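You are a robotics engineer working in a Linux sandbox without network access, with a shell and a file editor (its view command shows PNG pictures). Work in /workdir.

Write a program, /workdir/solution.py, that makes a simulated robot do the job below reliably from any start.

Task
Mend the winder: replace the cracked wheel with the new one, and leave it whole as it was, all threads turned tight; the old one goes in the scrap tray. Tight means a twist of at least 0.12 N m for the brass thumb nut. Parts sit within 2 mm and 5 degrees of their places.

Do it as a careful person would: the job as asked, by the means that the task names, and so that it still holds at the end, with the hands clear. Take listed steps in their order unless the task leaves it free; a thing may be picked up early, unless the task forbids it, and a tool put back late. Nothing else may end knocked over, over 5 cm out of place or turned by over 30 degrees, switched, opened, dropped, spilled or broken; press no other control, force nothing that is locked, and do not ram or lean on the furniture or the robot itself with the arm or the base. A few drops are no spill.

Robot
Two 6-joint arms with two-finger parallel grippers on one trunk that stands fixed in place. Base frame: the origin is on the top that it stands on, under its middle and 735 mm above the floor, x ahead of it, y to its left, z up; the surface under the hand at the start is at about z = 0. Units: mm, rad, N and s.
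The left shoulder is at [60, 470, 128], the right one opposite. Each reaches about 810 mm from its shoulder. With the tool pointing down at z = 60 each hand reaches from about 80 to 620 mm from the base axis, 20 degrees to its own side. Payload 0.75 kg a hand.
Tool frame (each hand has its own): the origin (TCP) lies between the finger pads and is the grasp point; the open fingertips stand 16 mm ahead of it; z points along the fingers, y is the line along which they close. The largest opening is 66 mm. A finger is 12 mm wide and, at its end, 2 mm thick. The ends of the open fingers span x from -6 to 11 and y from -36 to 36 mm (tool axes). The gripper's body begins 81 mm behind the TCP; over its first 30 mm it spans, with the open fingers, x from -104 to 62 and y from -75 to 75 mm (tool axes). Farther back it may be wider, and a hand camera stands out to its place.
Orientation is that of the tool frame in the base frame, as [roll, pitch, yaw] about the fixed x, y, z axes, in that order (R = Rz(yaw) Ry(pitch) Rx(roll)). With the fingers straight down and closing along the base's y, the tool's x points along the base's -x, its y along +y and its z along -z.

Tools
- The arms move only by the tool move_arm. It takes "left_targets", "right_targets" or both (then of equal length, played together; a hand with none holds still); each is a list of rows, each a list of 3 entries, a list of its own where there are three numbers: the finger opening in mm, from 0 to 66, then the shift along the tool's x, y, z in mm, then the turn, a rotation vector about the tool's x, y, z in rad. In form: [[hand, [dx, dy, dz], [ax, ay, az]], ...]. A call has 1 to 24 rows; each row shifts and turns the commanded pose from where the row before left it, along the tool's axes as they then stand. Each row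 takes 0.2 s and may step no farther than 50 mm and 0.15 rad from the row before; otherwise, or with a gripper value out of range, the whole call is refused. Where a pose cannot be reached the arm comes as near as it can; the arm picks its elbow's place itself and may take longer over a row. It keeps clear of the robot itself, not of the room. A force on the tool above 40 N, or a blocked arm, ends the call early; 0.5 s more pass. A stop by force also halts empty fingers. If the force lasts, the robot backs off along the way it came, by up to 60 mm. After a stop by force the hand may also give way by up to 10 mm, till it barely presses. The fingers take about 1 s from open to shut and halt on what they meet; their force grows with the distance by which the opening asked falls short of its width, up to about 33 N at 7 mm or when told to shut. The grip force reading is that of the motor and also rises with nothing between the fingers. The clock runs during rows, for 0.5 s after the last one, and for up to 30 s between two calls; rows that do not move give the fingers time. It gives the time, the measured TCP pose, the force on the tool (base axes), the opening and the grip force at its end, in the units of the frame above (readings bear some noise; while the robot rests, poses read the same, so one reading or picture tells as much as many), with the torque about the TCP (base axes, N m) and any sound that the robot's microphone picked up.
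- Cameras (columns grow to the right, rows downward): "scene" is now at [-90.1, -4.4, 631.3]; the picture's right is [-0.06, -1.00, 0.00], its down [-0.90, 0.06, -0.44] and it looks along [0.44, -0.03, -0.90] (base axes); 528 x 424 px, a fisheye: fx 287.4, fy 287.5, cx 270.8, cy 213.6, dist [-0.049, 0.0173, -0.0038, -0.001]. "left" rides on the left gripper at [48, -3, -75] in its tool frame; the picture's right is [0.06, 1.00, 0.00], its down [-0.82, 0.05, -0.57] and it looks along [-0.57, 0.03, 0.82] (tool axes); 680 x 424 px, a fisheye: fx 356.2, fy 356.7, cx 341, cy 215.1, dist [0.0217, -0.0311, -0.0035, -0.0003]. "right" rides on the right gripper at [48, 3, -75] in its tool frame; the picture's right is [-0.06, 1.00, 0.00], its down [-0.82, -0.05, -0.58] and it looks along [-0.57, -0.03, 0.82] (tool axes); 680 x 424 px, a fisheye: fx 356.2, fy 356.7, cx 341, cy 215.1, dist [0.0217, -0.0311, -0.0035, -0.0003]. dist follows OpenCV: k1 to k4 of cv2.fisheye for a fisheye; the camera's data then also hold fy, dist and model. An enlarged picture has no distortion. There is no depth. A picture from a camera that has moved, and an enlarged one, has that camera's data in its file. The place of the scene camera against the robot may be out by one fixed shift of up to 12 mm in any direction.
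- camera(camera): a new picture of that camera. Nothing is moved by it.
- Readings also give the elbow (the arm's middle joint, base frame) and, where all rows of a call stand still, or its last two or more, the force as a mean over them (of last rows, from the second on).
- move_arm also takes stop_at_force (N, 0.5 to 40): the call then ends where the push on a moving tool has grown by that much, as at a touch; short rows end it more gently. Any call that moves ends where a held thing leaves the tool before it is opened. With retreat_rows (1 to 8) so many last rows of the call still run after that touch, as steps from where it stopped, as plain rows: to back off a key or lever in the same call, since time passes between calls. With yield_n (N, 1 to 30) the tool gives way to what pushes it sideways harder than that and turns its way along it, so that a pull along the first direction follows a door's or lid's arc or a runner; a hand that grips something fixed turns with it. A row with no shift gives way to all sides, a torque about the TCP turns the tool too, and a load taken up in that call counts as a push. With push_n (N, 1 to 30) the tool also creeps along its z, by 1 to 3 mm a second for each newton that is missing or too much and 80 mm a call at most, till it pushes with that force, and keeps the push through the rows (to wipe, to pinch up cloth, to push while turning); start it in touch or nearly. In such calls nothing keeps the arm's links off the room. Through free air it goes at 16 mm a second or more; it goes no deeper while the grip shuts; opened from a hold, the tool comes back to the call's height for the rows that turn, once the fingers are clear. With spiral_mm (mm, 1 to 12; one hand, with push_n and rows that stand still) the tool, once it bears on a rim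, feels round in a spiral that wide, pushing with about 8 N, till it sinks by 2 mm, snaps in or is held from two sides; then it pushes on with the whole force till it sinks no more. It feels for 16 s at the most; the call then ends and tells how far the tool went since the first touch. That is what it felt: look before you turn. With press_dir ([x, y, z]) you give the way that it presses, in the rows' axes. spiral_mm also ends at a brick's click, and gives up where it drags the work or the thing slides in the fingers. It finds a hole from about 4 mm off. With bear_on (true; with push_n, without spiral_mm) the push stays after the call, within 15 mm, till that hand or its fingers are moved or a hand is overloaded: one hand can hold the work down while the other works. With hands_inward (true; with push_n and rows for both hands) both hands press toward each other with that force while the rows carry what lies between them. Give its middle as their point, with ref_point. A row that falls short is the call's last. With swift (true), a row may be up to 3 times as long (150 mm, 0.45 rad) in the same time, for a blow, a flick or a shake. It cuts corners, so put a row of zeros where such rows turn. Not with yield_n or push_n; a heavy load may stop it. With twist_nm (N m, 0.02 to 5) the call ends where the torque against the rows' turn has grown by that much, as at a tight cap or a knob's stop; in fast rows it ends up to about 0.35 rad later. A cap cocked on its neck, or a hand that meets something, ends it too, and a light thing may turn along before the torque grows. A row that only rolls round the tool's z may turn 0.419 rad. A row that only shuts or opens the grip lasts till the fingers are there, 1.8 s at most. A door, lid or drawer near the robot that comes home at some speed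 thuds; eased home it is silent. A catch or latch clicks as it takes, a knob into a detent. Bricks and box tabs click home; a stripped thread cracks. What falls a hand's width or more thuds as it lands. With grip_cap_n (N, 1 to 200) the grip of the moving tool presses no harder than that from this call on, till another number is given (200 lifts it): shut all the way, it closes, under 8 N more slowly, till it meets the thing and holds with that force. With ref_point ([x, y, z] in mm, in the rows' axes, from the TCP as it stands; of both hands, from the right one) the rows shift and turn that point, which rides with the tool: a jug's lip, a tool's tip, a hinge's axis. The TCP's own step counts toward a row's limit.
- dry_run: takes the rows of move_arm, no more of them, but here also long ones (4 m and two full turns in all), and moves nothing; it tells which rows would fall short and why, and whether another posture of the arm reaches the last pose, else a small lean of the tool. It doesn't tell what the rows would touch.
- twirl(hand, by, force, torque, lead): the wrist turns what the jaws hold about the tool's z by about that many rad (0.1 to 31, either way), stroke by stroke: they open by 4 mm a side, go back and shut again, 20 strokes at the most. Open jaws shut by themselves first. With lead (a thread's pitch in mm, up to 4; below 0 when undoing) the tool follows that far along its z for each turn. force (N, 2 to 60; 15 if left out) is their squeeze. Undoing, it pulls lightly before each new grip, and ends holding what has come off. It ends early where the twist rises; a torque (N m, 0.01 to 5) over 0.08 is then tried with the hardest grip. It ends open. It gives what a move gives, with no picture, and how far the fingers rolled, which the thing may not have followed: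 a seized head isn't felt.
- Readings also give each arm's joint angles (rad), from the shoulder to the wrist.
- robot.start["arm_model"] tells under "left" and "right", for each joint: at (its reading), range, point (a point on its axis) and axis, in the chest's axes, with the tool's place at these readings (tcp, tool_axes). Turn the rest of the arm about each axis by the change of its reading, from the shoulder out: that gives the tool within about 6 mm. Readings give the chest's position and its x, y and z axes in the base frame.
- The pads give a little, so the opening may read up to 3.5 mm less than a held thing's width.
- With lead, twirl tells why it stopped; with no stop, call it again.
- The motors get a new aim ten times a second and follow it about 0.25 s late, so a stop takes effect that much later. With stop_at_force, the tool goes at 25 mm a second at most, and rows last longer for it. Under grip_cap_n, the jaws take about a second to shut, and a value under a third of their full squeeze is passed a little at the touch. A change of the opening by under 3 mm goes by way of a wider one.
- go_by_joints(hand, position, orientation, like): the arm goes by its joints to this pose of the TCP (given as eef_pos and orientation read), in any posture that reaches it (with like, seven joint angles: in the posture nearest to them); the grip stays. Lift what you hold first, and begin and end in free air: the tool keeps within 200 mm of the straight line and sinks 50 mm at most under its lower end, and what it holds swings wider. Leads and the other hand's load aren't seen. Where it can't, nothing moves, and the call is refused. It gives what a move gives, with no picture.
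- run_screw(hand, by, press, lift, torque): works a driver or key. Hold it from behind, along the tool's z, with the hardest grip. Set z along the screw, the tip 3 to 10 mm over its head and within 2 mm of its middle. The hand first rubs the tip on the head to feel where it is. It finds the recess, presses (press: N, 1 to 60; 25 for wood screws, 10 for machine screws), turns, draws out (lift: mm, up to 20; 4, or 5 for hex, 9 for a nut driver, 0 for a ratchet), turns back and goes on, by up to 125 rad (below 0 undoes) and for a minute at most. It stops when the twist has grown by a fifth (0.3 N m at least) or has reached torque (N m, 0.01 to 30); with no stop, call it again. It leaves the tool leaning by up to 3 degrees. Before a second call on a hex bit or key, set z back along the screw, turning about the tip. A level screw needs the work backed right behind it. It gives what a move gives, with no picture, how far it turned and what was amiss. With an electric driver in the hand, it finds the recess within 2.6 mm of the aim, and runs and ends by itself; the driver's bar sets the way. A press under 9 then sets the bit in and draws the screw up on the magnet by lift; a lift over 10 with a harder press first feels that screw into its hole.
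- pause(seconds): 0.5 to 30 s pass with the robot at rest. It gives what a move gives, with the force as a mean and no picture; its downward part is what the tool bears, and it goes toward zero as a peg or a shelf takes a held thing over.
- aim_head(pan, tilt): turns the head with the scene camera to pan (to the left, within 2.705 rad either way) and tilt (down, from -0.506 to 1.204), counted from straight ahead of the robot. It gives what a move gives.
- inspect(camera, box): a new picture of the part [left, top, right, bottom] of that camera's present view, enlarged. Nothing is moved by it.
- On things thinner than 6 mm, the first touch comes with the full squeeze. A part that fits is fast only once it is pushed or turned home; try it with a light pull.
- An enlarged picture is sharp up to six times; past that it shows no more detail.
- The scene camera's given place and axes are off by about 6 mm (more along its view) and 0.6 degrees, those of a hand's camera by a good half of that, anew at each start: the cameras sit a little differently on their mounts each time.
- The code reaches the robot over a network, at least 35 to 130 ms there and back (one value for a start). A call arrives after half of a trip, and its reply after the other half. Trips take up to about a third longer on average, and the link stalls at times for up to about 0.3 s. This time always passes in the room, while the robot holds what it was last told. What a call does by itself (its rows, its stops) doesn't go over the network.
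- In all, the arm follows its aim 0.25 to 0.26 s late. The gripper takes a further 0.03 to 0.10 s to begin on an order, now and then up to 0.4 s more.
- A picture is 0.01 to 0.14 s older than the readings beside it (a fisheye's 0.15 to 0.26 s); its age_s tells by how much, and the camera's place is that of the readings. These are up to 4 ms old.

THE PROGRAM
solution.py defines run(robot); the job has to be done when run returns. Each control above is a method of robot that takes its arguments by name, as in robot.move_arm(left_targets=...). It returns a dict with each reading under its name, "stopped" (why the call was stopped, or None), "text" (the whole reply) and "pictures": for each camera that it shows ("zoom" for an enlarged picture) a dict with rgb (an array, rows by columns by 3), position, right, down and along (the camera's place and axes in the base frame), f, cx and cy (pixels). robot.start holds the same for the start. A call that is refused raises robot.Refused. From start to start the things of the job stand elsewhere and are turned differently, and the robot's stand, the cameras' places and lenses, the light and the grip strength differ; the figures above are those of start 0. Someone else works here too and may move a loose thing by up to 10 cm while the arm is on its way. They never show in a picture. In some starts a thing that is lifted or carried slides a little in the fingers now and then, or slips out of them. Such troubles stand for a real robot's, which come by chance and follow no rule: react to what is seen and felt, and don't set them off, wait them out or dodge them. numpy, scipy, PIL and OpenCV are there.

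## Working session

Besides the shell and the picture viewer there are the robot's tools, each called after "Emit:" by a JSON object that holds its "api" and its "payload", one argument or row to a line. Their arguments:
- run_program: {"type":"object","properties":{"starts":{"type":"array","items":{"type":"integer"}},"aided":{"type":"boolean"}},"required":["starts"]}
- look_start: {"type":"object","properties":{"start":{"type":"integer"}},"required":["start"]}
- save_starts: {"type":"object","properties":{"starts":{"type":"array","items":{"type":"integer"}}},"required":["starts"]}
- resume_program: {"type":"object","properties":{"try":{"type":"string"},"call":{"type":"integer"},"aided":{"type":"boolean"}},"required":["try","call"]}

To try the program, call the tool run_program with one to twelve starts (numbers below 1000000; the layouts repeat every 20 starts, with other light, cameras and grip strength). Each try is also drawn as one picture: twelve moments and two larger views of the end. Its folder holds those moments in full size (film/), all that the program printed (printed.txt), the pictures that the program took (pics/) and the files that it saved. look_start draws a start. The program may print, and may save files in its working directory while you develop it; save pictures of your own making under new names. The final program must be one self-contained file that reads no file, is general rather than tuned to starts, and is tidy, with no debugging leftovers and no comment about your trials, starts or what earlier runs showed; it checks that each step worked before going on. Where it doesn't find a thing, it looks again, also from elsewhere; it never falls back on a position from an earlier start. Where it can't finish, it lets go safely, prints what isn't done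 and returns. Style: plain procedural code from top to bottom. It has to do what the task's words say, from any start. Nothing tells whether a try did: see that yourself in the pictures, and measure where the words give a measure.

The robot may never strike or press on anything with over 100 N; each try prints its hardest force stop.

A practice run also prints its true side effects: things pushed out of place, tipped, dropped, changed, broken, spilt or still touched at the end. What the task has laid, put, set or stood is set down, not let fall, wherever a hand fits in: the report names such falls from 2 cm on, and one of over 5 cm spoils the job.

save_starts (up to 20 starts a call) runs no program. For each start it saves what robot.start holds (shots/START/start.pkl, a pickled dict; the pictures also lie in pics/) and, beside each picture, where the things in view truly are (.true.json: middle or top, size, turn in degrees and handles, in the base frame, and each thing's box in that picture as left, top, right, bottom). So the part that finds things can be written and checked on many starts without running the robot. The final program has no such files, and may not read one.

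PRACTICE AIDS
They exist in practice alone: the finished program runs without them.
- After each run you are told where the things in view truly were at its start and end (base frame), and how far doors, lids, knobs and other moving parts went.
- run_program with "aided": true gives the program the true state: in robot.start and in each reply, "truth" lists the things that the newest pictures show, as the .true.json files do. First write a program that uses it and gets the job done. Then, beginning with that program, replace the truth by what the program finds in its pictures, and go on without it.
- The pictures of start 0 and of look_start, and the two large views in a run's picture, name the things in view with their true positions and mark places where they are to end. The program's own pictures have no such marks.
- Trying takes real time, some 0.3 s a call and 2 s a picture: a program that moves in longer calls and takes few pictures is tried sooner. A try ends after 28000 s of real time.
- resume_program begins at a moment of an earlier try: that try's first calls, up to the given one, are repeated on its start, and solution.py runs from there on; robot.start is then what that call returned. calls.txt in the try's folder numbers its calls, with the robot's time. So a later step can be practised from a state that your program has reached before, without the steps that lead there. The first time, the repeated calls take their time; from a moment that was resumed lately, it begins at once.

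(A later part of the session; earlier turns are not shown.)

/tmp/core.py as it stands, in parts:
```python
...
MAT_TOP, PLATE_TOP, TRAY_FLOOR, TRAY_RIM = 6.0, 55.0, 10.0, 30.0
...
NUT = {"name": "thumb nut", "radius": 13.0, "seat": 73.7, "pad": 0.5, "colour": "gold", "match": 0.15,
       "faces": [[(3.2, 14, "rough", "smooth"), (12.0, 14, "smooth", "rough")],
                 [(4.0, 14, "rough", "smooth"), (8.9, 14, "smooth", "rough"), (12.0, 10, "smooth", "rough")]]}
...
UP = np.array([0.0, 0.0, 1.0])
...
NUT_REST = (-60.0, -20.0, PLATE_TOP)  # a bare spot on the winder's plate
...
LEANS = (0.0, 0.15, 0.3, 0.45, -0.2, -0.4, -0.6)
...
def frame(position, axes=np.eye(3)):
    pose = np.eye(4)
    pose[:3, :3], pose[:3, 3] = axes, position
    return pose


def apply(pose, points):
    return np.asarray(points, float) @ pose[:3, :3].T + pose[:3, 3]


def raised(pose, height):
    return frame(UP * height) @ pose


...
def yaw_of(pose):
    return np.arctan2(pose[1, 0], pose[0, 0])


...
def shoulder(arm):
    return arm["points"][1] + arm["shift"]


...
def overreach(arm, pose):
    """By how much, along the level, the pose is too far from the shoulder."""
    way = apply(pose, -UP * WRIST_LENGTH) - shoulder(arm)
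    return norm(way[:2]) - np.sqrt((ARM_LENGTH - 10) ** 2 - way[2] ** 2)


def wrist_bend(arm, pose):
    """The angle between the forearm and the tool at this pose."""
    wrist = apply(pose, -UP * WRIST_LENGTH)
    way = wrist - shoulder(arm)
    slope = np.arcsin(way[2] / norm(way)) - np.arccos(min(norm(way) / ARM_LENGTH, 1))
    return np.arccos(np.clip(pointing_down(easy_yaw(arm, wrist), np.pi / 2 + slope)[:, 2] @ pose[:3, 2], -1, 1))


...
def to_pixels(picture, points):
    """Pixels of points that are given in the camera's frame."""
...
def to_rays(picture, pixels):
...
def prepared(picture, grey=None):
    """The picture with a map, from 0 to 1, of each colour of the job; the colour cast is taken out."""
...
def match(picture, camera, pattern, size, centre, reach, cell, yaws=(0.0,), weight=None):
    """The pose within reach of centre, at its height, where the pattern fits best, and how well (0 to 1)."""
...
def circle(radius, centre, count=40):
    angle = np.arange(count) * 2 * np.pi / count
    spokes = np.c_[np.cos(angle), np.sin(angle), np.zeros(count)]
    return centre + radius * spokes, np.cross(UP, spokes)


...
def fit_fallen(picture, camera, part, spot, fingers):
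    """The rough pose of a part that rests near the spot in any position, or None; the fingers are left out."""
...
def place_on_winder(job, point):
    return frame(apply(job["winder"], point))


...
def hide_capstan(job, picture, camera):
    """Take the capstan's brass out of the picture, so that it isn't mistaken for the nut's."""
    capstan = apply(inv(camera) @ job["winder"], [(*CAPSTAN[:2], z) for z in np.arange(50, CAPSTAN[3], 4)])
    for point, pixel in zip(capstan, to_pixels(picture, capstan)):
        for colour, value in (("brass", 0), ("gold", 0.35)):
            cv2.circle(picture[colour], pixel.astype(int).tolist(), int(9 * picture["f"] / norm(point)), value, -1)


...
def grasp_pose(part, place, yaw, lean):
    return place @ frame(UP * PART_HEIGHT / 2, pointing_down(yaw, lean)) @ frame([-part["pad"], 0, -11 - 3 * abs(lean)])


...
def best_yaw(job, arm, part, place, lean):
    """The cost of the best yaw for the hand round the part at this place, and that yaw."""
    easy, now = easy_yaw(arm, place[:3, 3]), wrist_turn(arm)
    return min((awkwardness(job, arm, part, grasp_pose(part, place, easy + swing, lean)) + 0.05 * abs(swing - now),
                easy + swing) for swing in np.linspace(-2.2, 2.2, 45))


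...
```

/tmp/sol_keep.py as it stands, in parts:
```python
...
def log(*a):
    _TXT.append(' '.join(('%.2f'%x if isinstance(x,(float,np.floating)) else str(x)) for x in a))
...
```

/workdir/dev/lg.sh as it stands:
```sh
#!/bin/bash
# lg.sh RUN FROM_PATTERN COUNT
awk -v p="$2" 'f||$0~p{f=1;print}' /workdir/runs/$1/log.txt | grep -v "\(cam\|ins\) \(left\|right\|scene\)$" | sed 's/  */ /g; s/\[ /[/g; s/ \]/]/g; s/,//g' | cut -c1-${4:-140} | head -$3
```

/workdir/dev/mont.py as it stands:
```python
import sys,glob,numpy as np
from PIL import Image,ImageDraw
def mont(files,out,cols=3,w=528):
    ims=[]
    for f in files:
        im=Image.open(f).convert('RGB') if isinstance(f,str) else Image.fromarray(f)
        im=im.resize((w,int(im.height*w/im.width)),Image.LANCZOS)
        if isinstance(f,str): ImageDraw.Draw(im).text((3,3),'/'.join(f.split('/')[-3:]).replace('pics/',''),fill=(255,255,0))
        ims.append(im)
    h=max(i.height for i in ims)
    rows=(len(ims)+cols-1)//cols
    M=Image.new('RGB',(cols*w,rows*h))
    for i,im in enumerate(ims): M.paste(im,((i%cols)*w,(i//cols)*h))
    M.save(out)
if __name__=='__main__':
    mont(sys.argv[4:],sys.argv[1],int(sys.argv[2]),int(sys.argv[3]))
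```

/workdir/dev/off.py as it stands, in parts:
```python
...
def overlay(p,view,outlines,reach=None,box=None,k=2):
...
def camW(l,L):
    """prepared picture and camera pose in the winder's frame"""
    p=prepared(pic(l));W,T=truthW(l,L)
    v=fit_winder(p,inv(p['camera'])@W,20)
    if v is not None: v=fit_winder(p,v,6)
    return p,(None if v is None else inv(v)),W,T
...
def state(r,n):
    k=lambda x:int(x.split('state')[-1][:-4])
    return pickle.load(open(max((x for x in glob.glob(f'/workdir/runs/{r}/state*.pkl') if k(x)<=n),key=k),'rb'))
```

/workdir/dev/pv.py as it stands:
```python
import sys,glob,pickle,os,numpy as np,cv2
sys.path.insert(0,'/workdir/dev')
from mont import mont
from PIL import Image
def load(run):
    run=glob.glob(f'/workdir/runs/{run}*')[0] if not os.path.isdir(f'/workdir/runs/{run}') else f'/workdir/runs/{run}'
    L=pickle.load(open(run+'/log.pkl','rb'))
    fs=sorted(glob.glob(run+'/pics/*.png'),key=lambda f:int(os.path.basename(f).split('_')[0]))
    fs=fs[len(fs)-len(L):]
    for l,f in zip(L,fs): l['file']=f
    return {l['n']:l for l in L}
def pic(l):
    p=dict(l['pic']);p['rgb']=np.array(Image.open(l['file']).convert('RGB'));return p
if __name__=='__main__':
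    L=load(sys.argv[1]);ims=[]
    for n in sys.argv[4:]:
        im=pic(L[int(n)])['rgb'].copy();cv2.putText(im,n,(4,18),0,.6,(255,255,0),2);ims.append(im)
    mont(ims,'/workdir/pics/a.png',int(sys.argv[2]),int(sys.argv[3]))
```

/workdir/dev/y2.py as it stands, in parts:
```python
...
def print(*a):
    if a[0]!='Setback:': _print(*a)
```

View /workdir/pics/a.png

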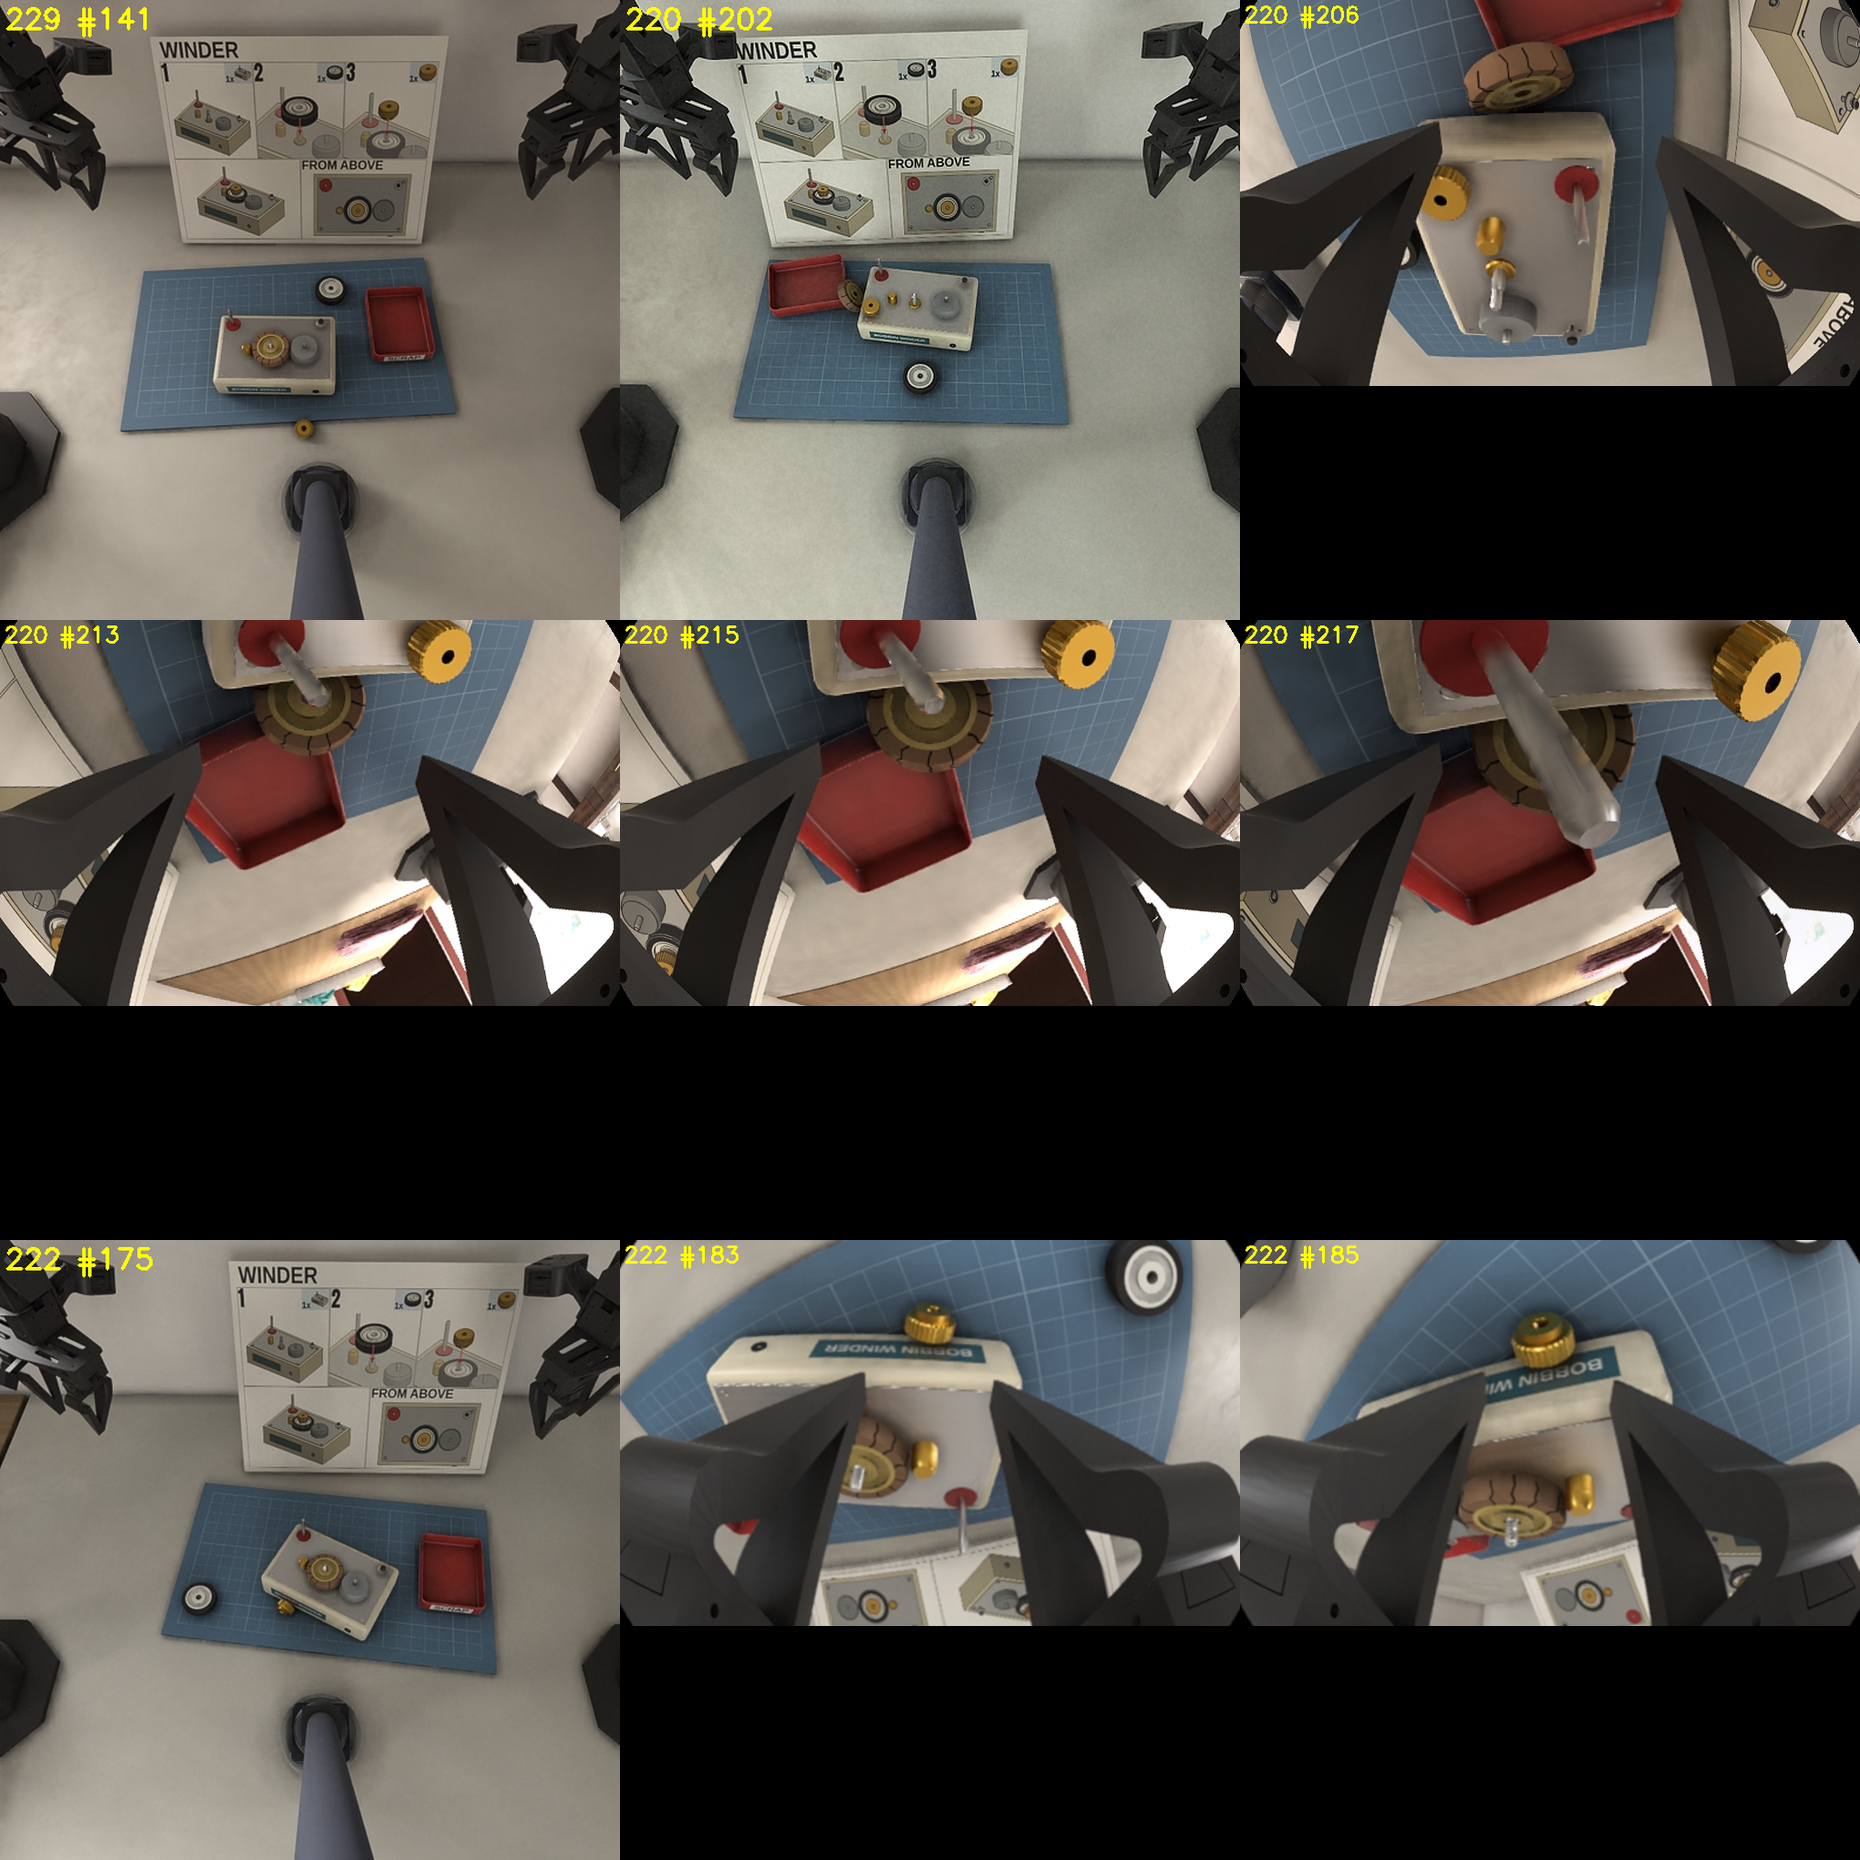

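```bash
cd /workdir && cat > /tmp/t1.py <<'E'
import sys;sys.path.insert(0,'/workdir/dev')
from off import *
job=state('027_start229',146)
print(job['n'],job['mat_end'],job['winder'][:3,3],job['tray'][:3,3],job['spare'][:3,3],len(job['failures']))
src=frame([96,12,6]);tgt=place_on_winder(job,NUT_REST)
for arm in job['arms']:
    print(arm['side'],shoulder(arm))
    for lean in LEANS:
        c,y=best_yaw(job,arm,NUT,src,lean);t=grasp_pose(NUT,src,y,lean)
        print(lean,round(c,2),round(best_yaw(job,arm,NUT,tgt,lean)[0],2),overreach(arm,raised(t,35)),wrist_bend(arm,t))
E
python /tmp/t1.py; sed -n 186,200p runs/027_start229/log.txt
```

```text
144 387.69559141514173 [194.51  56.97   0.  ] [ 261. -132.   10.] [326. -30.   6.] 6
left [ 65.04 469.49 128.1 ]
0.0 21.16 0.0 -121.85024991627 1.0918716435093963
0.15 29.89 0.0 -153.2375751370884 0.8765627308758165
0.3 31.2 0.0 -185.5041896643288 0.6559573257394361
0.45 30.4 0.0 -217.29657175580945 0.4298589529077836
-0.2 11.44 0.0 -117.75792679207507 1.1347750664640128
-0.4 16.17 0.0 -168.6428275237273 0.8381515660925131
-0.6 22.95 0.01 -20.028664703013987 1.8916186601323326
right [  59.9 -470.   128.1]
0.0 21.16 7.88 -97.03681078794386 1.1478135900064794
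0.15 30.93 0.51 -127.92861587501415 0.9288726847954321
0.3 30.51 0.03 -159.6306117673908 0.7084497932509519
0.45 30.99 0.06 -192.49037737687843 0.46908999538522433
-0.2 11.42 1.66 -93.04334353795588 1.189943343792879
-0.4 16.07 0.1 -39.23487744688816 1.6028703620717988
-0.6 29.57 0.15 -163.56724894021943 0.8366221120337174
  #134 141.10 1r g36 [0. 0. 0.] L  [204.9, 77.5, 126.0] F [-1.6, 5.7, -1.4] Tz -0.01 w 36.40 0.20  
CHECKPOINT 134 STEP put_nut_aside
  #135 142.90 6r g36 [ -2.4  -0.5 -23.8] L  [205.1, 77.5, 141.5] F [0.3, -0.5, -2.7] Tz -0.04 w 36.40 0.00  
  #136 143.80 2r g36 [ -1.7  -0.4 -16.6] L  [205.4, 77.0, 157.5] F [0.7, 0.1, -2.3] Tz 0.04 w 36.40 0.00  
  #137 147.80 17r g66 [-173.6  193.   -39.6] L  [356.4, 311.1, 220.4] F [-2.6, 0.1, -2.6] Tz 0.06 w 65.90 0.00  
  #138 148.60 1r g66 [0. 0. 0.] L  [356.7, 311.6, 220.6] F [-1.9, 1.4, -2.8] Tz 0.07 w 65.90 0.10  
  #139 149.70 aim_head R {'pan': 0.0, 'tilt': 1.1} [357.9, -292.0, 222.6] F [-0.6, -0.1, -0.1] Tz 0.00 w 65.90 0.20  
  #140 cam scene brass(103, 21, 10, 174, 165)
  #141 ins scene
survey 0.19 0.84 [195.  57.] -88.42 [ 261. -132.]
search new wheel 1 0.28 [326. -30.   6.]
search thumb nut 1 0.36 [94. 10.  6.]
plan 14.17 left -0.20 179.55
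SETBACK no hand can get at the thumb nut
CHECKPOINT 141 STEP put_nut_aside
```

```bash
cd /workdir && sed -n 286,312p src/d_job.py; python - <<'E'
import sys;sys.path.insert(0,'/workdir/dev')
from off import *
L=load('027_start229')
ims=[]
for n in (140,):
    p=prepared(pic(L[n]));im=cv2.resize(p['rgb'],None,fx=2,fy=2,interpolation=cv2.INTER_CUBIC)
    for r,z in ((35,0),(35,20),(15,100),(15,200),(15,300)):
        for u in to_pixels(p,apply(inv(p['camera']),circle(r,np.array([0,0,z]))[0])): cv2.circle(im,tuple((u*2).astype(int).tolist()),1,(0,255,0),-1)
    ims.append(im)
ims.append(np.array(__import__('PIL.Image').Image.open('runs/027_start229/film/'+sorted(os.listdir('runs/027_start229/film'))[-1]).convert('RGB')))
mont(ims,'/workdir/pics/a.png',2,900)
E
```

```text
    return np.vstack([finger_points(opening, 1, 81), finger_points(opening, -1, 81), body, wrist,
                      [(70, y, -58) for y in (-25, 0, 25)]])


def awkwardness(job, arm, part, tool, opening=None):
    """How badly the open hand, at this pose, is hemmed in by the things round the part, or is out of reach."""
    points = apply(tool, hand_points(opening or opening_for(part)))
    x, y, z = apply(inv(job["winder"]), points).T
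    others = [] if part is NUT else [(*NUT_REST[:2], NUT["radius"], PLATE_TOP + PART_HEIGHT)]
    if norm(tool[:2, 3] - job["winder"][:2, 3]) > 15:
        others += [(0, 0, 4, SPINDLE_TIP)] + [(0, 0, NEW_WHEEL["radius"], NUT["seat"] + 3)] * (part is NUT)
    if part is not NEW_WHEEL and job["spare"] is not None:
        others.append((*apply(inv(job["winder"]), job["spare"][:3, 3])[:2], 26, MAT_TOP + PART_HEIGHT))
    gaps = [(np.hypot(x - px, y - py) - radius)[z < top + 1] for px, py, radius, top in (*POSTS, *others)]
    gaps.append(outside_box(x, y, BODY_X, BODY_Y)[z < BODY_TOP - BODY_ROUNDING])
    gaps.append(abs(outside_box(*apply(inv(job["tray"]), points).T[:2], TRAY_X, TRAY_Y) + 2)[z < TRAY_RIM + 3] - 2)
    gaps.append(np.hypot(points[:, 0], points[:, 1]) - 60)  # the trunk
    gaps.append((job["mat_end"] + 25 + 0.7 * z - points[:, 0])[z > 50])  # the leaflet that leans behind the mat
    gaps.append(z[z < 0])
    crowding = sum((1 - gap.min(initial=14) / 14) ** 2 - gap.min(initial=0) / 3 for gap in gaps)
    strain = max(overreach(arm, raised(tool, 35)), 0) / 4 + 10 * max(abs(wrist_bend(arm, tool) - 1.25) - 0.9, 0)
    failures = sum(norm(tool[:3, :3] - pose[:3, :3]) < 0.7 and norm(tool - pose) < 90 for pose in job["failures"])
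    return crowding + strain + abs(tool[2, 1]) + 0.5 * failures


def best_yaw(job, arm, part, place, lean):
    """The cost of the best yaw for the hand round the part at this place, and that yaw."""
```

View /workdir/pics/a.png

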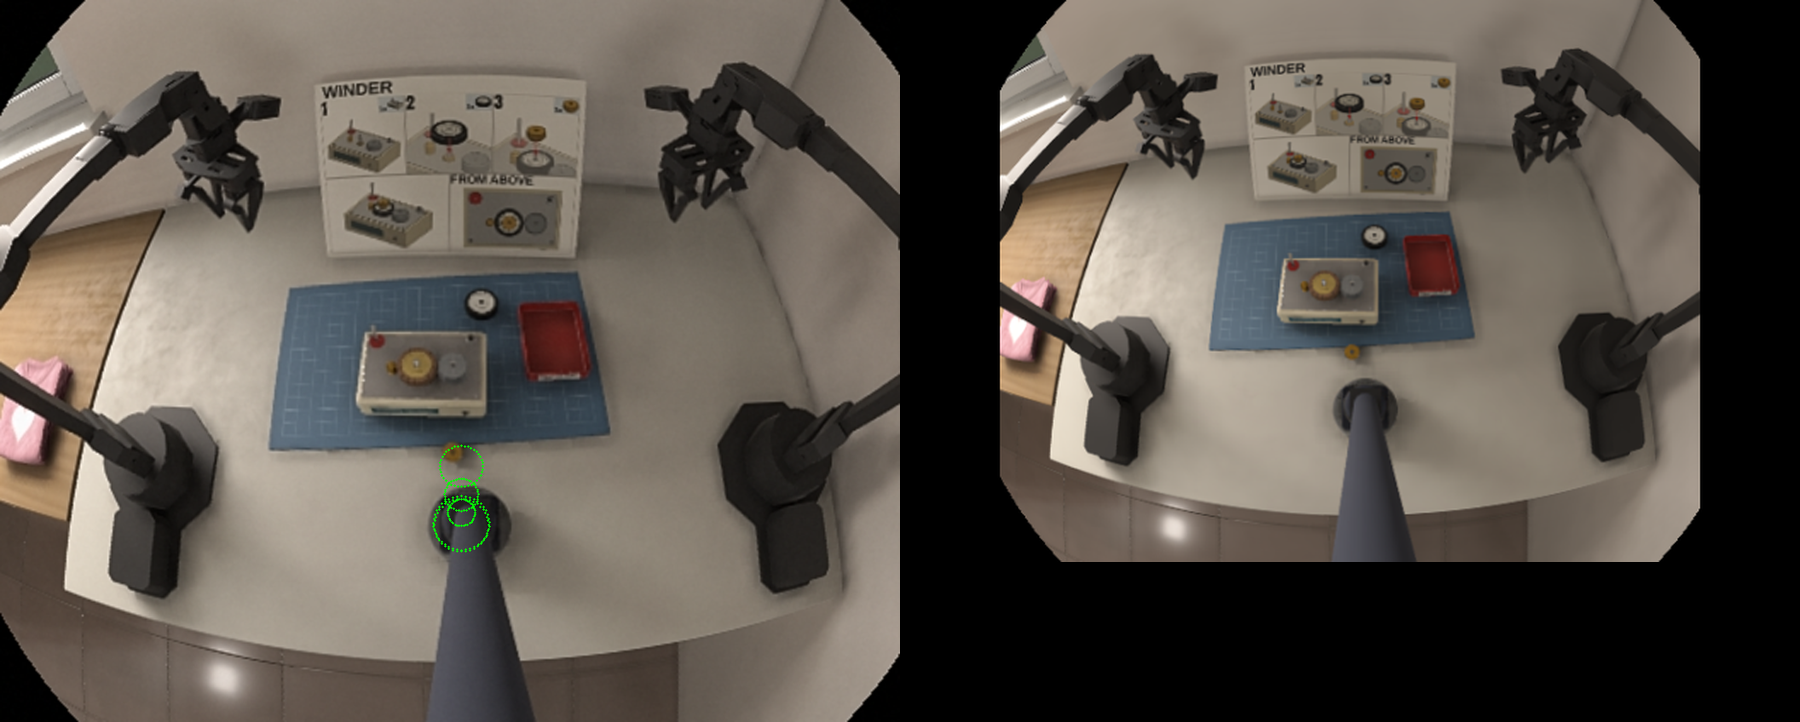

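```bash
cd /workdir && python - <<'E'
import sys;sys.path.insert(0,'/workdir/dev')
from off import *
from scipy.optimize import least_squares
L=load('027_start229')
p=prepared(pic(L[140]));C=p['camera'];print(C[:3,3],p['rgb'].shape)
g=p['light'];E=[]
for r in range(335,385,4):
    row=g[r,220:330];dark=np.nonzero(row<(np.median(row[:10])+row.min())/2+0.1)[0]
    E+=[(220+dark[0]-.5,r),(220+dark[-1]+.5,r)]
E=np.array(E);print(E[[0,1,-2,-1]])
R=to_rays(p,E)@C[:3,:3].T
n=[np.linalg.svd(R[i::2])[2][-1] for i in (0,1)]
d=np.cross(*n);d/=d[2];print('axis direction',d)
for z in (0,30,60):print(z,[abs(v@(np.array([0,0,z])-C[:3,3])) for v in n])
E
grep -h "out of reach" runs/0[12]*/log.txt | sed 's/  */ /g' | cut -c1-420 | grep -i "itself\|own\|trunk\|body" | head -5
```

```text
[-88.8  -0.  632.3] (424, 528, 3)
[[265.5 335. ]
 [292.5 335. ]
 [265.5 383. ]
 [303.5 383. ]]
axis direction [-0.51 -0.03  1.  ]
0 [np.float64(14.371652052464237), np.float64(31.31284839334761)]
30 [np.float64(13.752885828003482), np.float64(28.93768037082939)]
60 [np.float64(13.134119603542725), np.float64(26.562512348311174)]
 #263 301.10 5r g66 [-15.3 42.1 -42.8] R [224.6, -50.3, 154.0] F [-0.4, 1.2, -2.7] Tz -0.02 w 65.90 0.10 {'right hand out of reach, approached as far as the arm can': 'row 5 (row 5: joint 5 at its end (1 is at the shoulder); short by 6.0 mm and 0.0 rad)', 'hardest press of base, trunk or arm so far': '54 N'}
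 #229 293.90 10r g36 [ -8. 2.9 -38.7] R [177.8, 135.1, 29.2] F [0.0, 7.8, -0.4] Tz 0.07 w 35.90 0.10 {'right hand out of reach, approached as far as the arm can': "row 5 (row 5: the arm would meet the robot's body; short by 6.0 mm and 0.0 rad)"}
 #247 338.10 15r g22 [ 2.4 -8.9 -45.7] R [149.5, 103.5, 50.6] F [0.2, -3.6, 0.3] Tz 0.05 w 21.80 0.00 {'right hand out of reach, approached as far as the arm can': "row 4 (row 4: the arm would meet the robot's body; short by 3.0 mm and 0.0 rad)"}
 #681 837.20 5r g16 [10.1 0.4 8.2] L [123.2, 279.9, 44.8] F [-0.6, -1.1, 2.2] Tz 0.06 w 24.30 27.80 {'left hand out of reach, approached as far as the arm can': "row 3 (row 3: the arm would meet the robot's body; short by 3.0 mm and 0.017 rad)"}
 #750 1042.60 10r g36 [-12.7 1.6 -37.1] R [176.9, 175.4, 36.9] F [-0.7, 12.9, -3.2] Tz 0.09 w 36.10 0.10 {'right hand out of reach, approached as far as the arm can': "row 7 (row 7: the arm would meet the robot's body; short by 4.0 mm and 0.0 rad)"}
```

```bash
cd /workdir && cat dev/y1.py; cat dev/ed.py; ls runs/027_start229/*.pkl runs/027_start222/*.pkl runs/027_start220/*.pkl | sed 's/runs.//' | tr '\n' ' '; dev/lg.sh 027_start224 "#513" 70 130 | grep -v "search\|survey\|aim_head"
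```

```text
def run(robot):
    job = {"robot": robot, "arms": [make_arm(robot, side) for side in ("left", "right")], "mounted": OLD_WHEEL,
           "idle twists": []}
    for arm in job["arms"]:
        park(arm)
        calibrate_mount(arm)
    survey(job)
    try:
        place=look_for(job,NEW_WHEEL)
        turn_over(job,reach_for(job,NEW_WHEEL,place,place))
    except RuntimeError as e:
        print(e);log('SETBACK',e)
    attempt(job,put_nut_aside)
    checkpoint(job,'FLIP NUT')
    survey(job)
    place=look_for(job,NUT)
    turn_over(job,reach_for(job,NUT,place,place))
    place=look_for(job,NUT)
    turn_over(job,reach_for(job,NUT,place,place))
def edit(p,pairs):
    p='/workdir/src/'+p if '/' not in p else p
    s=open(p).read()
    for a,b in pairs:
        if isinstance(a,tuple):
            i=s.index(a[0]);j=s.index(a[1],i) if a[1] else len(s);s=s[:i]+b+s[j:]
        else:
            assert s.count(a)==1,(a,s.count(a));s=s.replace(a,b)
    open(p,'w').write(s)
027_start220/joints.pkl 027_start220/log.pkl 027_start220/state0.pkl 027_start220/state11.pkl 027_start220/state128.pkl 027_start220/state168.pkl 027_start220/state197.pkl 027_start220/state218.pkl 027_start220/state244.pkl 027_start220/state267.pkl 027_start220/state290.pkl 027_start220/state316.pkl 027_start220/state329.pkl 027_start220/state352.pkl 027_start222/joints.pkl 027_start222/log.pkl 027_start222/state0.pkl 027_start222/state11.pkl 027_start222/state134.pkl 027_start222/state168.pkl 027_start222/state188.pkl 027_start222/state205.pkl 027_start222/state240.pkl 027_start222/state260.pkl 027_start222/state277.pkl 027_start222/state294.pkl 027_start229/joints.pkl 027_start229/log.pkl 027_start229/state0.pkl 027_start229/state11.pkl 027_start229/state134.pkl 027_start229/state141.pkl 027_start229/state144.pkl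 027_start229/state147.pkl 027_start229/state150.pkl 027_start229/state153.pkl 027_start229/state156.pkl 027_start229/state159.pkl  #513 cam scene brass(247 34 68 -67 90)
DROPPED thumb nut
SETBACK test drop
CHECKPOINT 513 STEP put_nut_on
 #514 667.40 6r g32 [-0.4 -2. -23.7] L [281.5 13.7 149.1] F [-3.6 7.8 -2.1] Tz 0.06 w 31.90 0.00 
 #515 668.40 2r g32 [0. -0.5 -12.8] L [282.1 13.8 161.8] F [-4.7 6.8 -3.2] Tz 0.05 w 31.90 0.00 
 #516 671.40 12r g66 [128.5 229.7 -80.3] L [359.5 272.8 219.1] F [5.0 -3.5 2.4] Tz 0.06 w 65.90 0.10 
 #517 672.20 1r g66 [0. 0. 0.] L [359.4 272.8 219.1] F [5.8 -3.9 2.0] Tz 0.04 w 65.90 0.00 
plan 0.59 left 0.00 165.23
 #521 679.70 16r g40 [18.5 -266.4 97.5] L [236.2 33.6 142.3] F [-4.0 7.9 -1.1] Tz -0.04 w 39.90 0.00 
 loc 216 0.2/4 tcp [-44.3 -29.7 138.5] tilt [-1.3 1.5] yaw -139 jump [-0. -0.1 -1.7]
hover [0.51 0.49 0.38]
 loc 216 0.2/4 tcp [-43.8 -30. 138.6] tilt [-1.4 1.5] yaw -139 jump [0. -0.6 0.]
fallen 7.65 80.83
see fallen False [-39.23 -26.89 66.12] 80.83 80.83
edge
 #525 684.20 9r g40 [11.3 -2.7 16.5] L [225.8 28.6 125.4] F [-1.8 5.0 -1.5] Tz -0.05 w 39.90 0.20 
 loc 182 0.2/2 tcp [-44.7 -40.8 126.9] tilt [3. 15.7] yaw -100 jump [-0.8 2. 0.7]
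fallen 9.67 90.78
see fallen False [-38.21 -27.96 66.26] 90.78 90.78
lay 13.00 -0.78 -0.09 [234.38 -66.08 28.66]
 #527 689.40 9r g27 [-20. -3.6 25.] L [245.6 27.1 104.3] F [-0.9 3.9 0.2] Tz 0.00 w 26.90 0.10 
 #528 691.40 7r g27 [-1.6 1.8 23.3] L [247.6 24.5 84.1] F [-1.5 1.1 1.2] Tz 0.04 w 26.90 0.10 
 #529 692.20 1r g27 [1.5 2.2 0.3] L [246.1 26.2 78.9] F [2.5 -4.7 1.2] Tz -0.01 w 27.00 0.20 
 #530 693.00 1r g3 [0. 0. 0.] L [245.9 26.6 78.7] F [0.4 -1.9 0.1] Tz 0.08 w 25.50 32.80 
SETBACK the fingers missed the thumb nut
 #531 694.00 1r g36 [0. 0. 0.] L [246.0 27.0 78.6] F [0.9 -1.5 -0.1] Tz -0.04 w 35.50 0.10 
CHECKPOINT 531 STEP put_nut_on
 #532 696.20 8r g36 [1.2 -4.7 -32.9] L [245.2 29.1 99.6] F [0.3 1.2 -3.8] Tz -0.01 w 35.50 0.10 
 #533 697.80 5r g36 [1.8 -7.3 -61.4] L [246.0 26.1 161.9] F [-0.6 0.4 -2.5] Tz -0.04 w 35.50 0.10 
 #534 700.80 12r g66 [-21.5 263.1 -84.2] L [357.3 272.4 229.1] F [5.8 -4.2 1.8] Tz 0.05 w 65.50 0.00 
 #535 701.60 1r g66 [0. 0. 0.] L [357.2 272.5 229.0] F [4.9 -3.5 1.9] Tz 0.05 w 65.50 0.00 
 #537 cam scene brass(247 32 68 -72 90)
plan 0.66 right 0.00 -162.15
 #539 709.60 18r g66 [-176.1 269. 58.9] R [288.2 7.2 162.7] F [-5.3 -10.2 -3.5] Tz -0.06 w 66.00 0.00 
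 #540 710.40 1r g66 [0. 0. 0.] R [288.0 7.7 162.5] F [-5.4 -11.2 -3.4] Tz -0.05 w 66.00 0.20 
 loc 272 0.2/3 tcp [-6.6 -8.2 162.] tilt [-0.7 1.3] yaw -61 jump [0.2 19.9 -0.5]
 #542 714.50 10r g40 [15.4 36.5 16.5] R [253.0 24.4 148.5] F [2.0 2.6 2.0] Tz 0.08 w 40.00 0.10 
 loc 195 0.3/3 tcp [-39.6 -28. 148.4] tilt [-0.5 0.7] yaw -107 jump [0.5 -1.1 0.6]
hover [0.47 0.36 0.3]
 loc 195 0.2/3 tcp [-39.5 -28.3 148.2] tilt [-0.5 0.7] yaw -107 jump [-0.2 -0.2 -0.2]
fallen 7.50 80.26
see fallen False [-38.71 -28.37 66.43] 80.26 80.26
edge
 #546 718.40 5r g40 [13. -1.5 7.8] R [239.9 19.8 127.5] F [2.9 10.0 0.6] Tz 0.00 w 40.00 0.10 
 loc 171 0.2/2 tcp [-44.3 -42.9 128.3] tilt [4.6 16.1] yaw -106 jump [0.2 0.4 0.8]
fallen 10.31 97.09
see fallen False [-37.69 -30.52 66.] 97.09 97.09
lay 13.00 -0.16 -0.09 [195.46 -193.08 28.64]
 #548 727.20 24r g27 [2.1 -6.6 38.4] R [247.0 21.0 98.8] F [-2.5 -8.2 -1.4] Tz -0.07 w 27.00 0.10 
 #549 728.40 3r g27 [0.3 -0.3 1.3] R [247.9 21.0 98.5] F [-3.0 -9.6 -1.3] Tz -0.07 w 27.00 0.00 
 #550 730.00 5r g27 [-0.9 -1.4 13.4] R [249.4 22.6 73.8] F [3.1 9.2 -0.4] Tz -0.02 w 27.00 0.10 
 #551 731.00 1r g3 [0. 0. 0.] R [250.0 22.5 74.2] F [3.5 9.4 -0.7] Tz 0.00 w 23.30 32.80 
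SETBACK the fingers missed the thumb nut
 #552 732.40 1r g36 [0. 0. 0.] R [250.0 22.5 74.3] F [-0.3 1.1 -0.1] Tz 0.00 w 36.10 0.20 
CHECKPOINT 552 STEP put_nut_on
 #553 734.20 6r g36 [0.6 -0.8 -26.4] R [249.7 21.5 95.6] F [0.4 -0.3 -3.8] Tz -0.05 w 36.10 0.10 
 #554 735.90 5r g36 [1.3 -0.2 -59.9] R [250.3 24.5 162.4] F [-1.7 -4.7 -2.4] Tz -0.08 w 36.10 0.10 
 #555 741.30 24r g66 [279.5 -51.8 -41.4] R [352.3 -305.8 227.0] F [5.0 2.5 1.7] Tz 0.01 w 66.00 0.00 
 #556 742.00 1r g66 [0.4 -1.6 -0.2] R [353.1 -307.4 227.9] F [4.9 2.7 1.2] Tz 0.04 w 66.00 0.10 
 #557 742.90 1r g66 [0. 0. 0.] R [353.0 -307.4 227.8] F [4.5 3.6 1.5] Tz 0.06 w 66.00 0.10 
```

```bash
cd /workdir && cat > dev/fo.py <<'E'
import sys;sys.path.insert(0,'/workdir/dev')
from off import *
ims=[]
for a in sys.argv[1:]:
    if '_' in a: L=load(a);r=a;continue
    n=int(a);p,cam,W,T=camW(L[n],L)
    if cam is None: cam=inv(W)@p['camera']
    c=apply(inv(W),T['brass thumb nut']['centre']);job={'winder':np.eye(4)}
    hide_capstan(job,p,cam)
    core.log=lambda *a:print(n,*a)
    pl=fit_fallen(p,cam,NUT,np.r_[c[:2],PLATE_TOP if c[2]>55 else MAT_TOP],[])
    print(n,c,T['brass thumb nut'],apply(pl,UP*7),pl[:3,2])
    ims.append(overlay(p,inv(cam)@pl,[circle(13,UP*h) for h in(0,14)],box=70,k=4))
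mont(ims,'/workdir/pics/a.png',4,450)
E
python dev/fo.py 027_start224 524 526 545 547 027_start222 183 185 202; dev/lg.sh 027_start224 "#557" 200 130 | grep "cam left b\|cam right b\|cam scene b\|fallen\|lay\|g3 \|g16 \|SETB" | head -40
```

```text
524 fallen 8.323667470216957 81.1829530772984
524 [-40.41 -28.92  68.  ] {'name': 'brass thumb nut', 'centre': [247.0, 34.0, 68.0], 'size': [26.0, 26.0, 14.0], 'yaw': -67.0, 'tilt': 90, 'foot_top_z': [52.0, 85.0]} [-38.86 -37.49  66.16] [0.12 0.98 0.15]
526 fallen 10.87194588766085 88.06136887725378
526 [-40.41 -28.92  68.  ] {'name': 'brass thumb nut', 'centre': [247.0, 34.0, 68.0], 'size': [26.0, 26.0, 14.0], 'yaw': -67.0, 'tilt': 90, 'foot_top_z': [52.0, 85.0]} [-42.67 -41.29  69.01] [ 0.76 -0.65  0.03]
545 fallen 7.257598436851279 80.31326480752614
545 [-38.75 -30.04  68.  ] {'name': 'brass thumb nut', 'centre': [247.0, 32.0, 68.0], 'size': [26.0, 26.0, 14.0], 'yaw': -72.0, 'tilt': 90, 'foot_top_z': [52.0, 84.0]} [-24.   -25.05  66.26] [0.26 0.95 0.17]
547 fallen 8.714484796283086 93.22400578241374
547 [-38.75 -30.04  68.  ] {'name': 'brass thumb nut', 'centre': [247.0, 32.0, 68.0], 'size': [26.0, 26.0, 14.0], 'yaw': -72.0, 'tilt': 90, 'foot_top_z': [52.0, 84.0]} [-28.85 -36.1   92.35] [ 0.97 -0.25 -0.06]
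183 fallen 8.685974965519707 80.37229959378854
183 [-32.85 -59.86  19.  ] {'name': 'brass thumb nut', 'centre': [178.0, 52.0, 19.0], 'size': [26.0, 26.0, 14.0], 'yaw': 54.0, 'tilt': 90, 'foot_top_z': [1.0, 37.0]} [-17.86 -47.57  17.08] [0.45 0.88 0.17]
185 fallen 10.342107864996445 40.0696450629422
185 [-32.85 -59.86  19.  ] {'name': 'brass thumb nut', 'centre': [178.0, 52.0, 19.0], 'size': [26.0, 26.0, 14.0], 'yaw': 54.0, 'tilt': 90, 'foot_top_z': [1.0, 37.0]} [-12.66 -48.33  16.77] [-0.32 -0.56  0.77]
202 fallen 10.355450856116173 38.1183308431065
202 [-32.85 -59.86  19.  ] {'name': 'brass thumb nut', 'centre': [178.0, 52.0, 19.0], 'size': [26.0, 26.0, 14.0], 'yaw': 54.0, 'tilt': 90, 'foot_top_z': [1.0, 37.0]} [-12.39 -48.31  16.82] [-0.32 -0.52  0.79]
 #559 cam scene brass(248 31 68 -69 90)
fallen 8.86 81.38
see fallen False [-37.8 -28.15 66.01] 81.38 81.38
fallen 9.42 92.69
see fallen False [-36.3 -28.62 65.98] 92.69 92.69
lay 13.00 -0.10 -0.09 [195.47 -193.07 28.66]
 #570 764.70 1r g3 [0. 0. 0.] R [257.8 18.1 76.3] F [-3.2 -7.5 0.7] Tz -0.08 w 24.40 32.30 
SETBACK the fingers missed the thumb nut
 #577 cam scene brass(247 28 68 -64 90)
fallen 8.72 80.56
see fallen False [-35.81 -30.88 65.99] 80.56 80.56
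fallen 8.95 80.40
see fallen False [-34.26 -32.02 66.09] 80.40 80.40
lay 13.00 0.48 -0.09 [195.5 -193.08 28.63]
 #590 801.30 1r g3 [0. 0. 0.] R [249.7 15.8 75.4] F [0.5 -0.4 0.3] Tz 0.05 w 23.70 32.70 
SETBACK the fingers missed the thumb nut
 #598 cam scene brass(247 25 68 -63 90)
fallen 7.55 80.35
see fallen False [-32.53 -31.75 66.05] 80.35 80.35
fallen 9.46 88.76
see fallen False [-32.45 -32.22 67.1] 88.76 88.76
lay 26.00 0.17 -0.90 [200.04 -160.19 29.33]
 #612 845.50 1r g16 [0. 0. 0.] L [235.7 22.5 73.4] F [-0.7 -0.5 4.4] Tz -0.04 w 24.20 28.50 
 #613 847.90 9r g16 [2. 3.4 -26.1] L [233.6 23.5 81.7] F [-1.6 -0.1 -2.8] Tz 0.03 w 24.20 28.40 
 #614 850.90 12r g16 [12.6 2.2 -62.4] L [234.9 22.9 145.4] F [0.0 -0.2 -3.4] Tz 0.05 w 24.20 28.70 
 #615 855.10 18r g16 [-175.9 37.5 33.8] L [187.3 -169.5 149.0] F [-2.2 12.8 -2.6] Tz -0.07 w 24.20 29.20 
 #616 858.70 15r g16 [37.7 11.8 70.2] L [188.2 -171.5 58.8] F [2.3 -12.2 -1.2] Tz 0.01 w 24.20 28.70 
 #617 861.70 12r g16 [15.7 3.2 21.6] L [189.4 -168.5 44.0] F [0.6 -3.8 0.9] Tz -0.03 w 24.20 28.40 
 #618 862.90 3r g16 [-1.7 -4.7 2.4] L [191.1 -169.8 44.7] F [-0.1 6.2 0.6] Tz -0.02 w 24.20 28.80 
 #626 cam scene brass(192 -161 13 85 0)
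 #647 902.00 1r g16 [0. 0. 0.] R [197.6 -168.9 24.8] F [-0.8 0.1 0.0] Tz 0.03 w 24.40 29.90 
 #648 904.00 7r g16 [-1.8 -0.2 -15.] R [197.5 -171.3 32.6] F [-0.2 -0.6 -4.4] Tz -0.04 w 24.40 29.60 
 #649 cam right brass(191 -163 21 85 0)
 #651 906.10 5r g16 [-1.6 2.2 -11.6] R [198.2 -169.4 45.1] F [0.5 0.1 -3.9] Tz 0.08 w 24.40 29.30 
 #652 909.50 14r g16 [2.8 -1.8 -77.7] R [199.4 -168.9 121.8] F [0.5 -0.8 -3.0] Tz 0.06 w 24.40 29.40 
 #653 911.80 8r g16 [-83.9 -8.4 1.4] R [237.1 -94.3 125.1] F [-3.2 -5.2 -1.0] Tz 0.01 w 24.40 29.60 
 #656 cam scene brass(232 -84 13 80 0)
SETBACK test drop
 #681 942.60 1r g16 [0. 0. 0.] L [227.7 -89.0 31.0] F [0.6 -2.8 3.2] Tz 0.00 w 25.00 30.00 
 #682 945.20 10r g16 [-3.6 -2.2 -22.9] L [228.1 -87.3 38.3] F [0.3 3.7 -4.1] Tz 0.01 w 25.00 29.80 
```

View /workdir/pics/a.png

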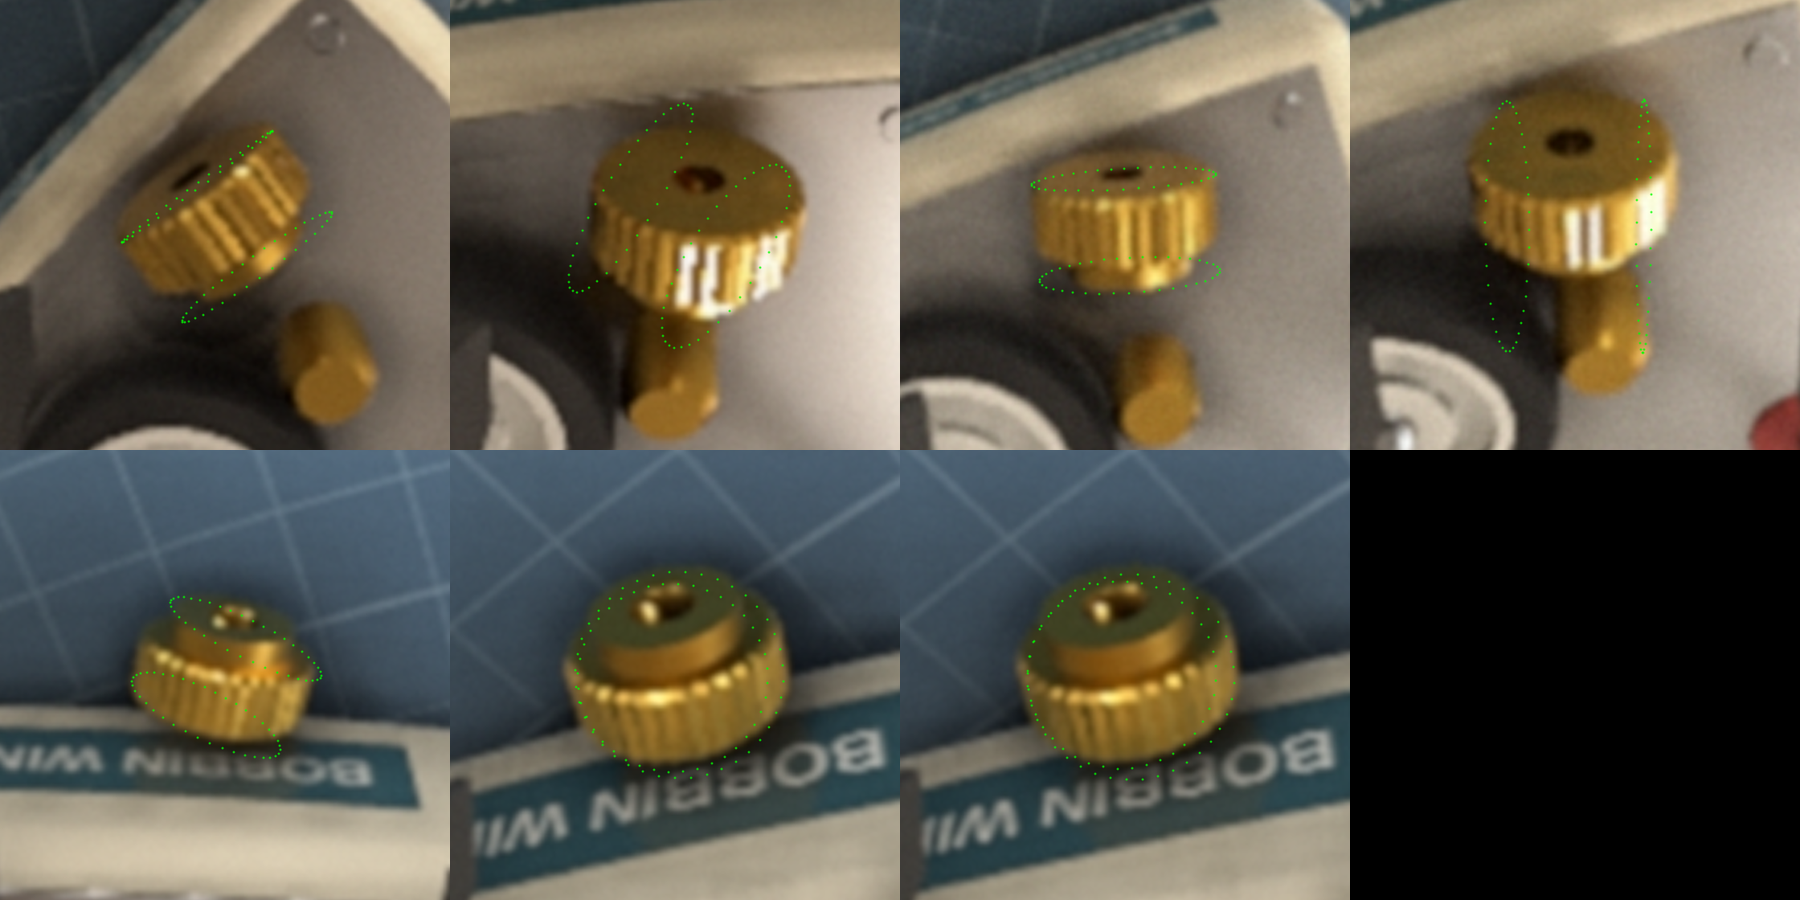

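```bash
cd /workdir && cat > dev/standset.py <<'E'
import sys;sys.path.insert(0,'/workdir/dev')
from off import *
import re
S=[]
for run in sorted(glob.glob('/workdir/runs/0[12]*/log.txt')):
    r=run.split('/')[-2];lines=open(run).read().splitlines();ns=[];n=0;edge=False
    for l in lines:
        m=re.match(r'\s+#(\d+) cam (left|right)',l)
        if m:n=int(m[1])
        if l.startswith('edge'):edge=True
        if l.startswith('search'): part=l.split()[1]
        if l.startswith('see fallen'):
            if part=='thumb': ns.append((n,edge))
            edge=False
    if not ns: continue
    try: L=load(r)
    except Exception as e: continue
    for n,edge in ns:
        if 'file' not in L[n] or not any(t['name']=='brass thumb nut' for t in L[n]['truth'] or []): continue
        p,cam,W,T=camW(L[n],L);t=T['brass thumb nut']
        ok=cam is not None
        if cam is None: cam=inv(W)@p['camera']
        c=apply(inv(W),t['centre'])
        S.append(dict(run=r,n=n,edge=edge,cam=cam,ok=ok,c=c,tilt=t['tilt'],facing=np.radians(t['yaw']+90)-yaw_of(W),l=L[n]))
pickle.dump(S,open('/tmp/stand.pkl','wb'))
print(len(S),sum(abs(s['tilt']-90)<10 for s in S),sum(s['ok'] for s in S))
E
time python dev/standset.py; nproc
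```

```text
137 105 26
2
real	0m53.190s
user	0m50.587s
sys	0m0.271s
```

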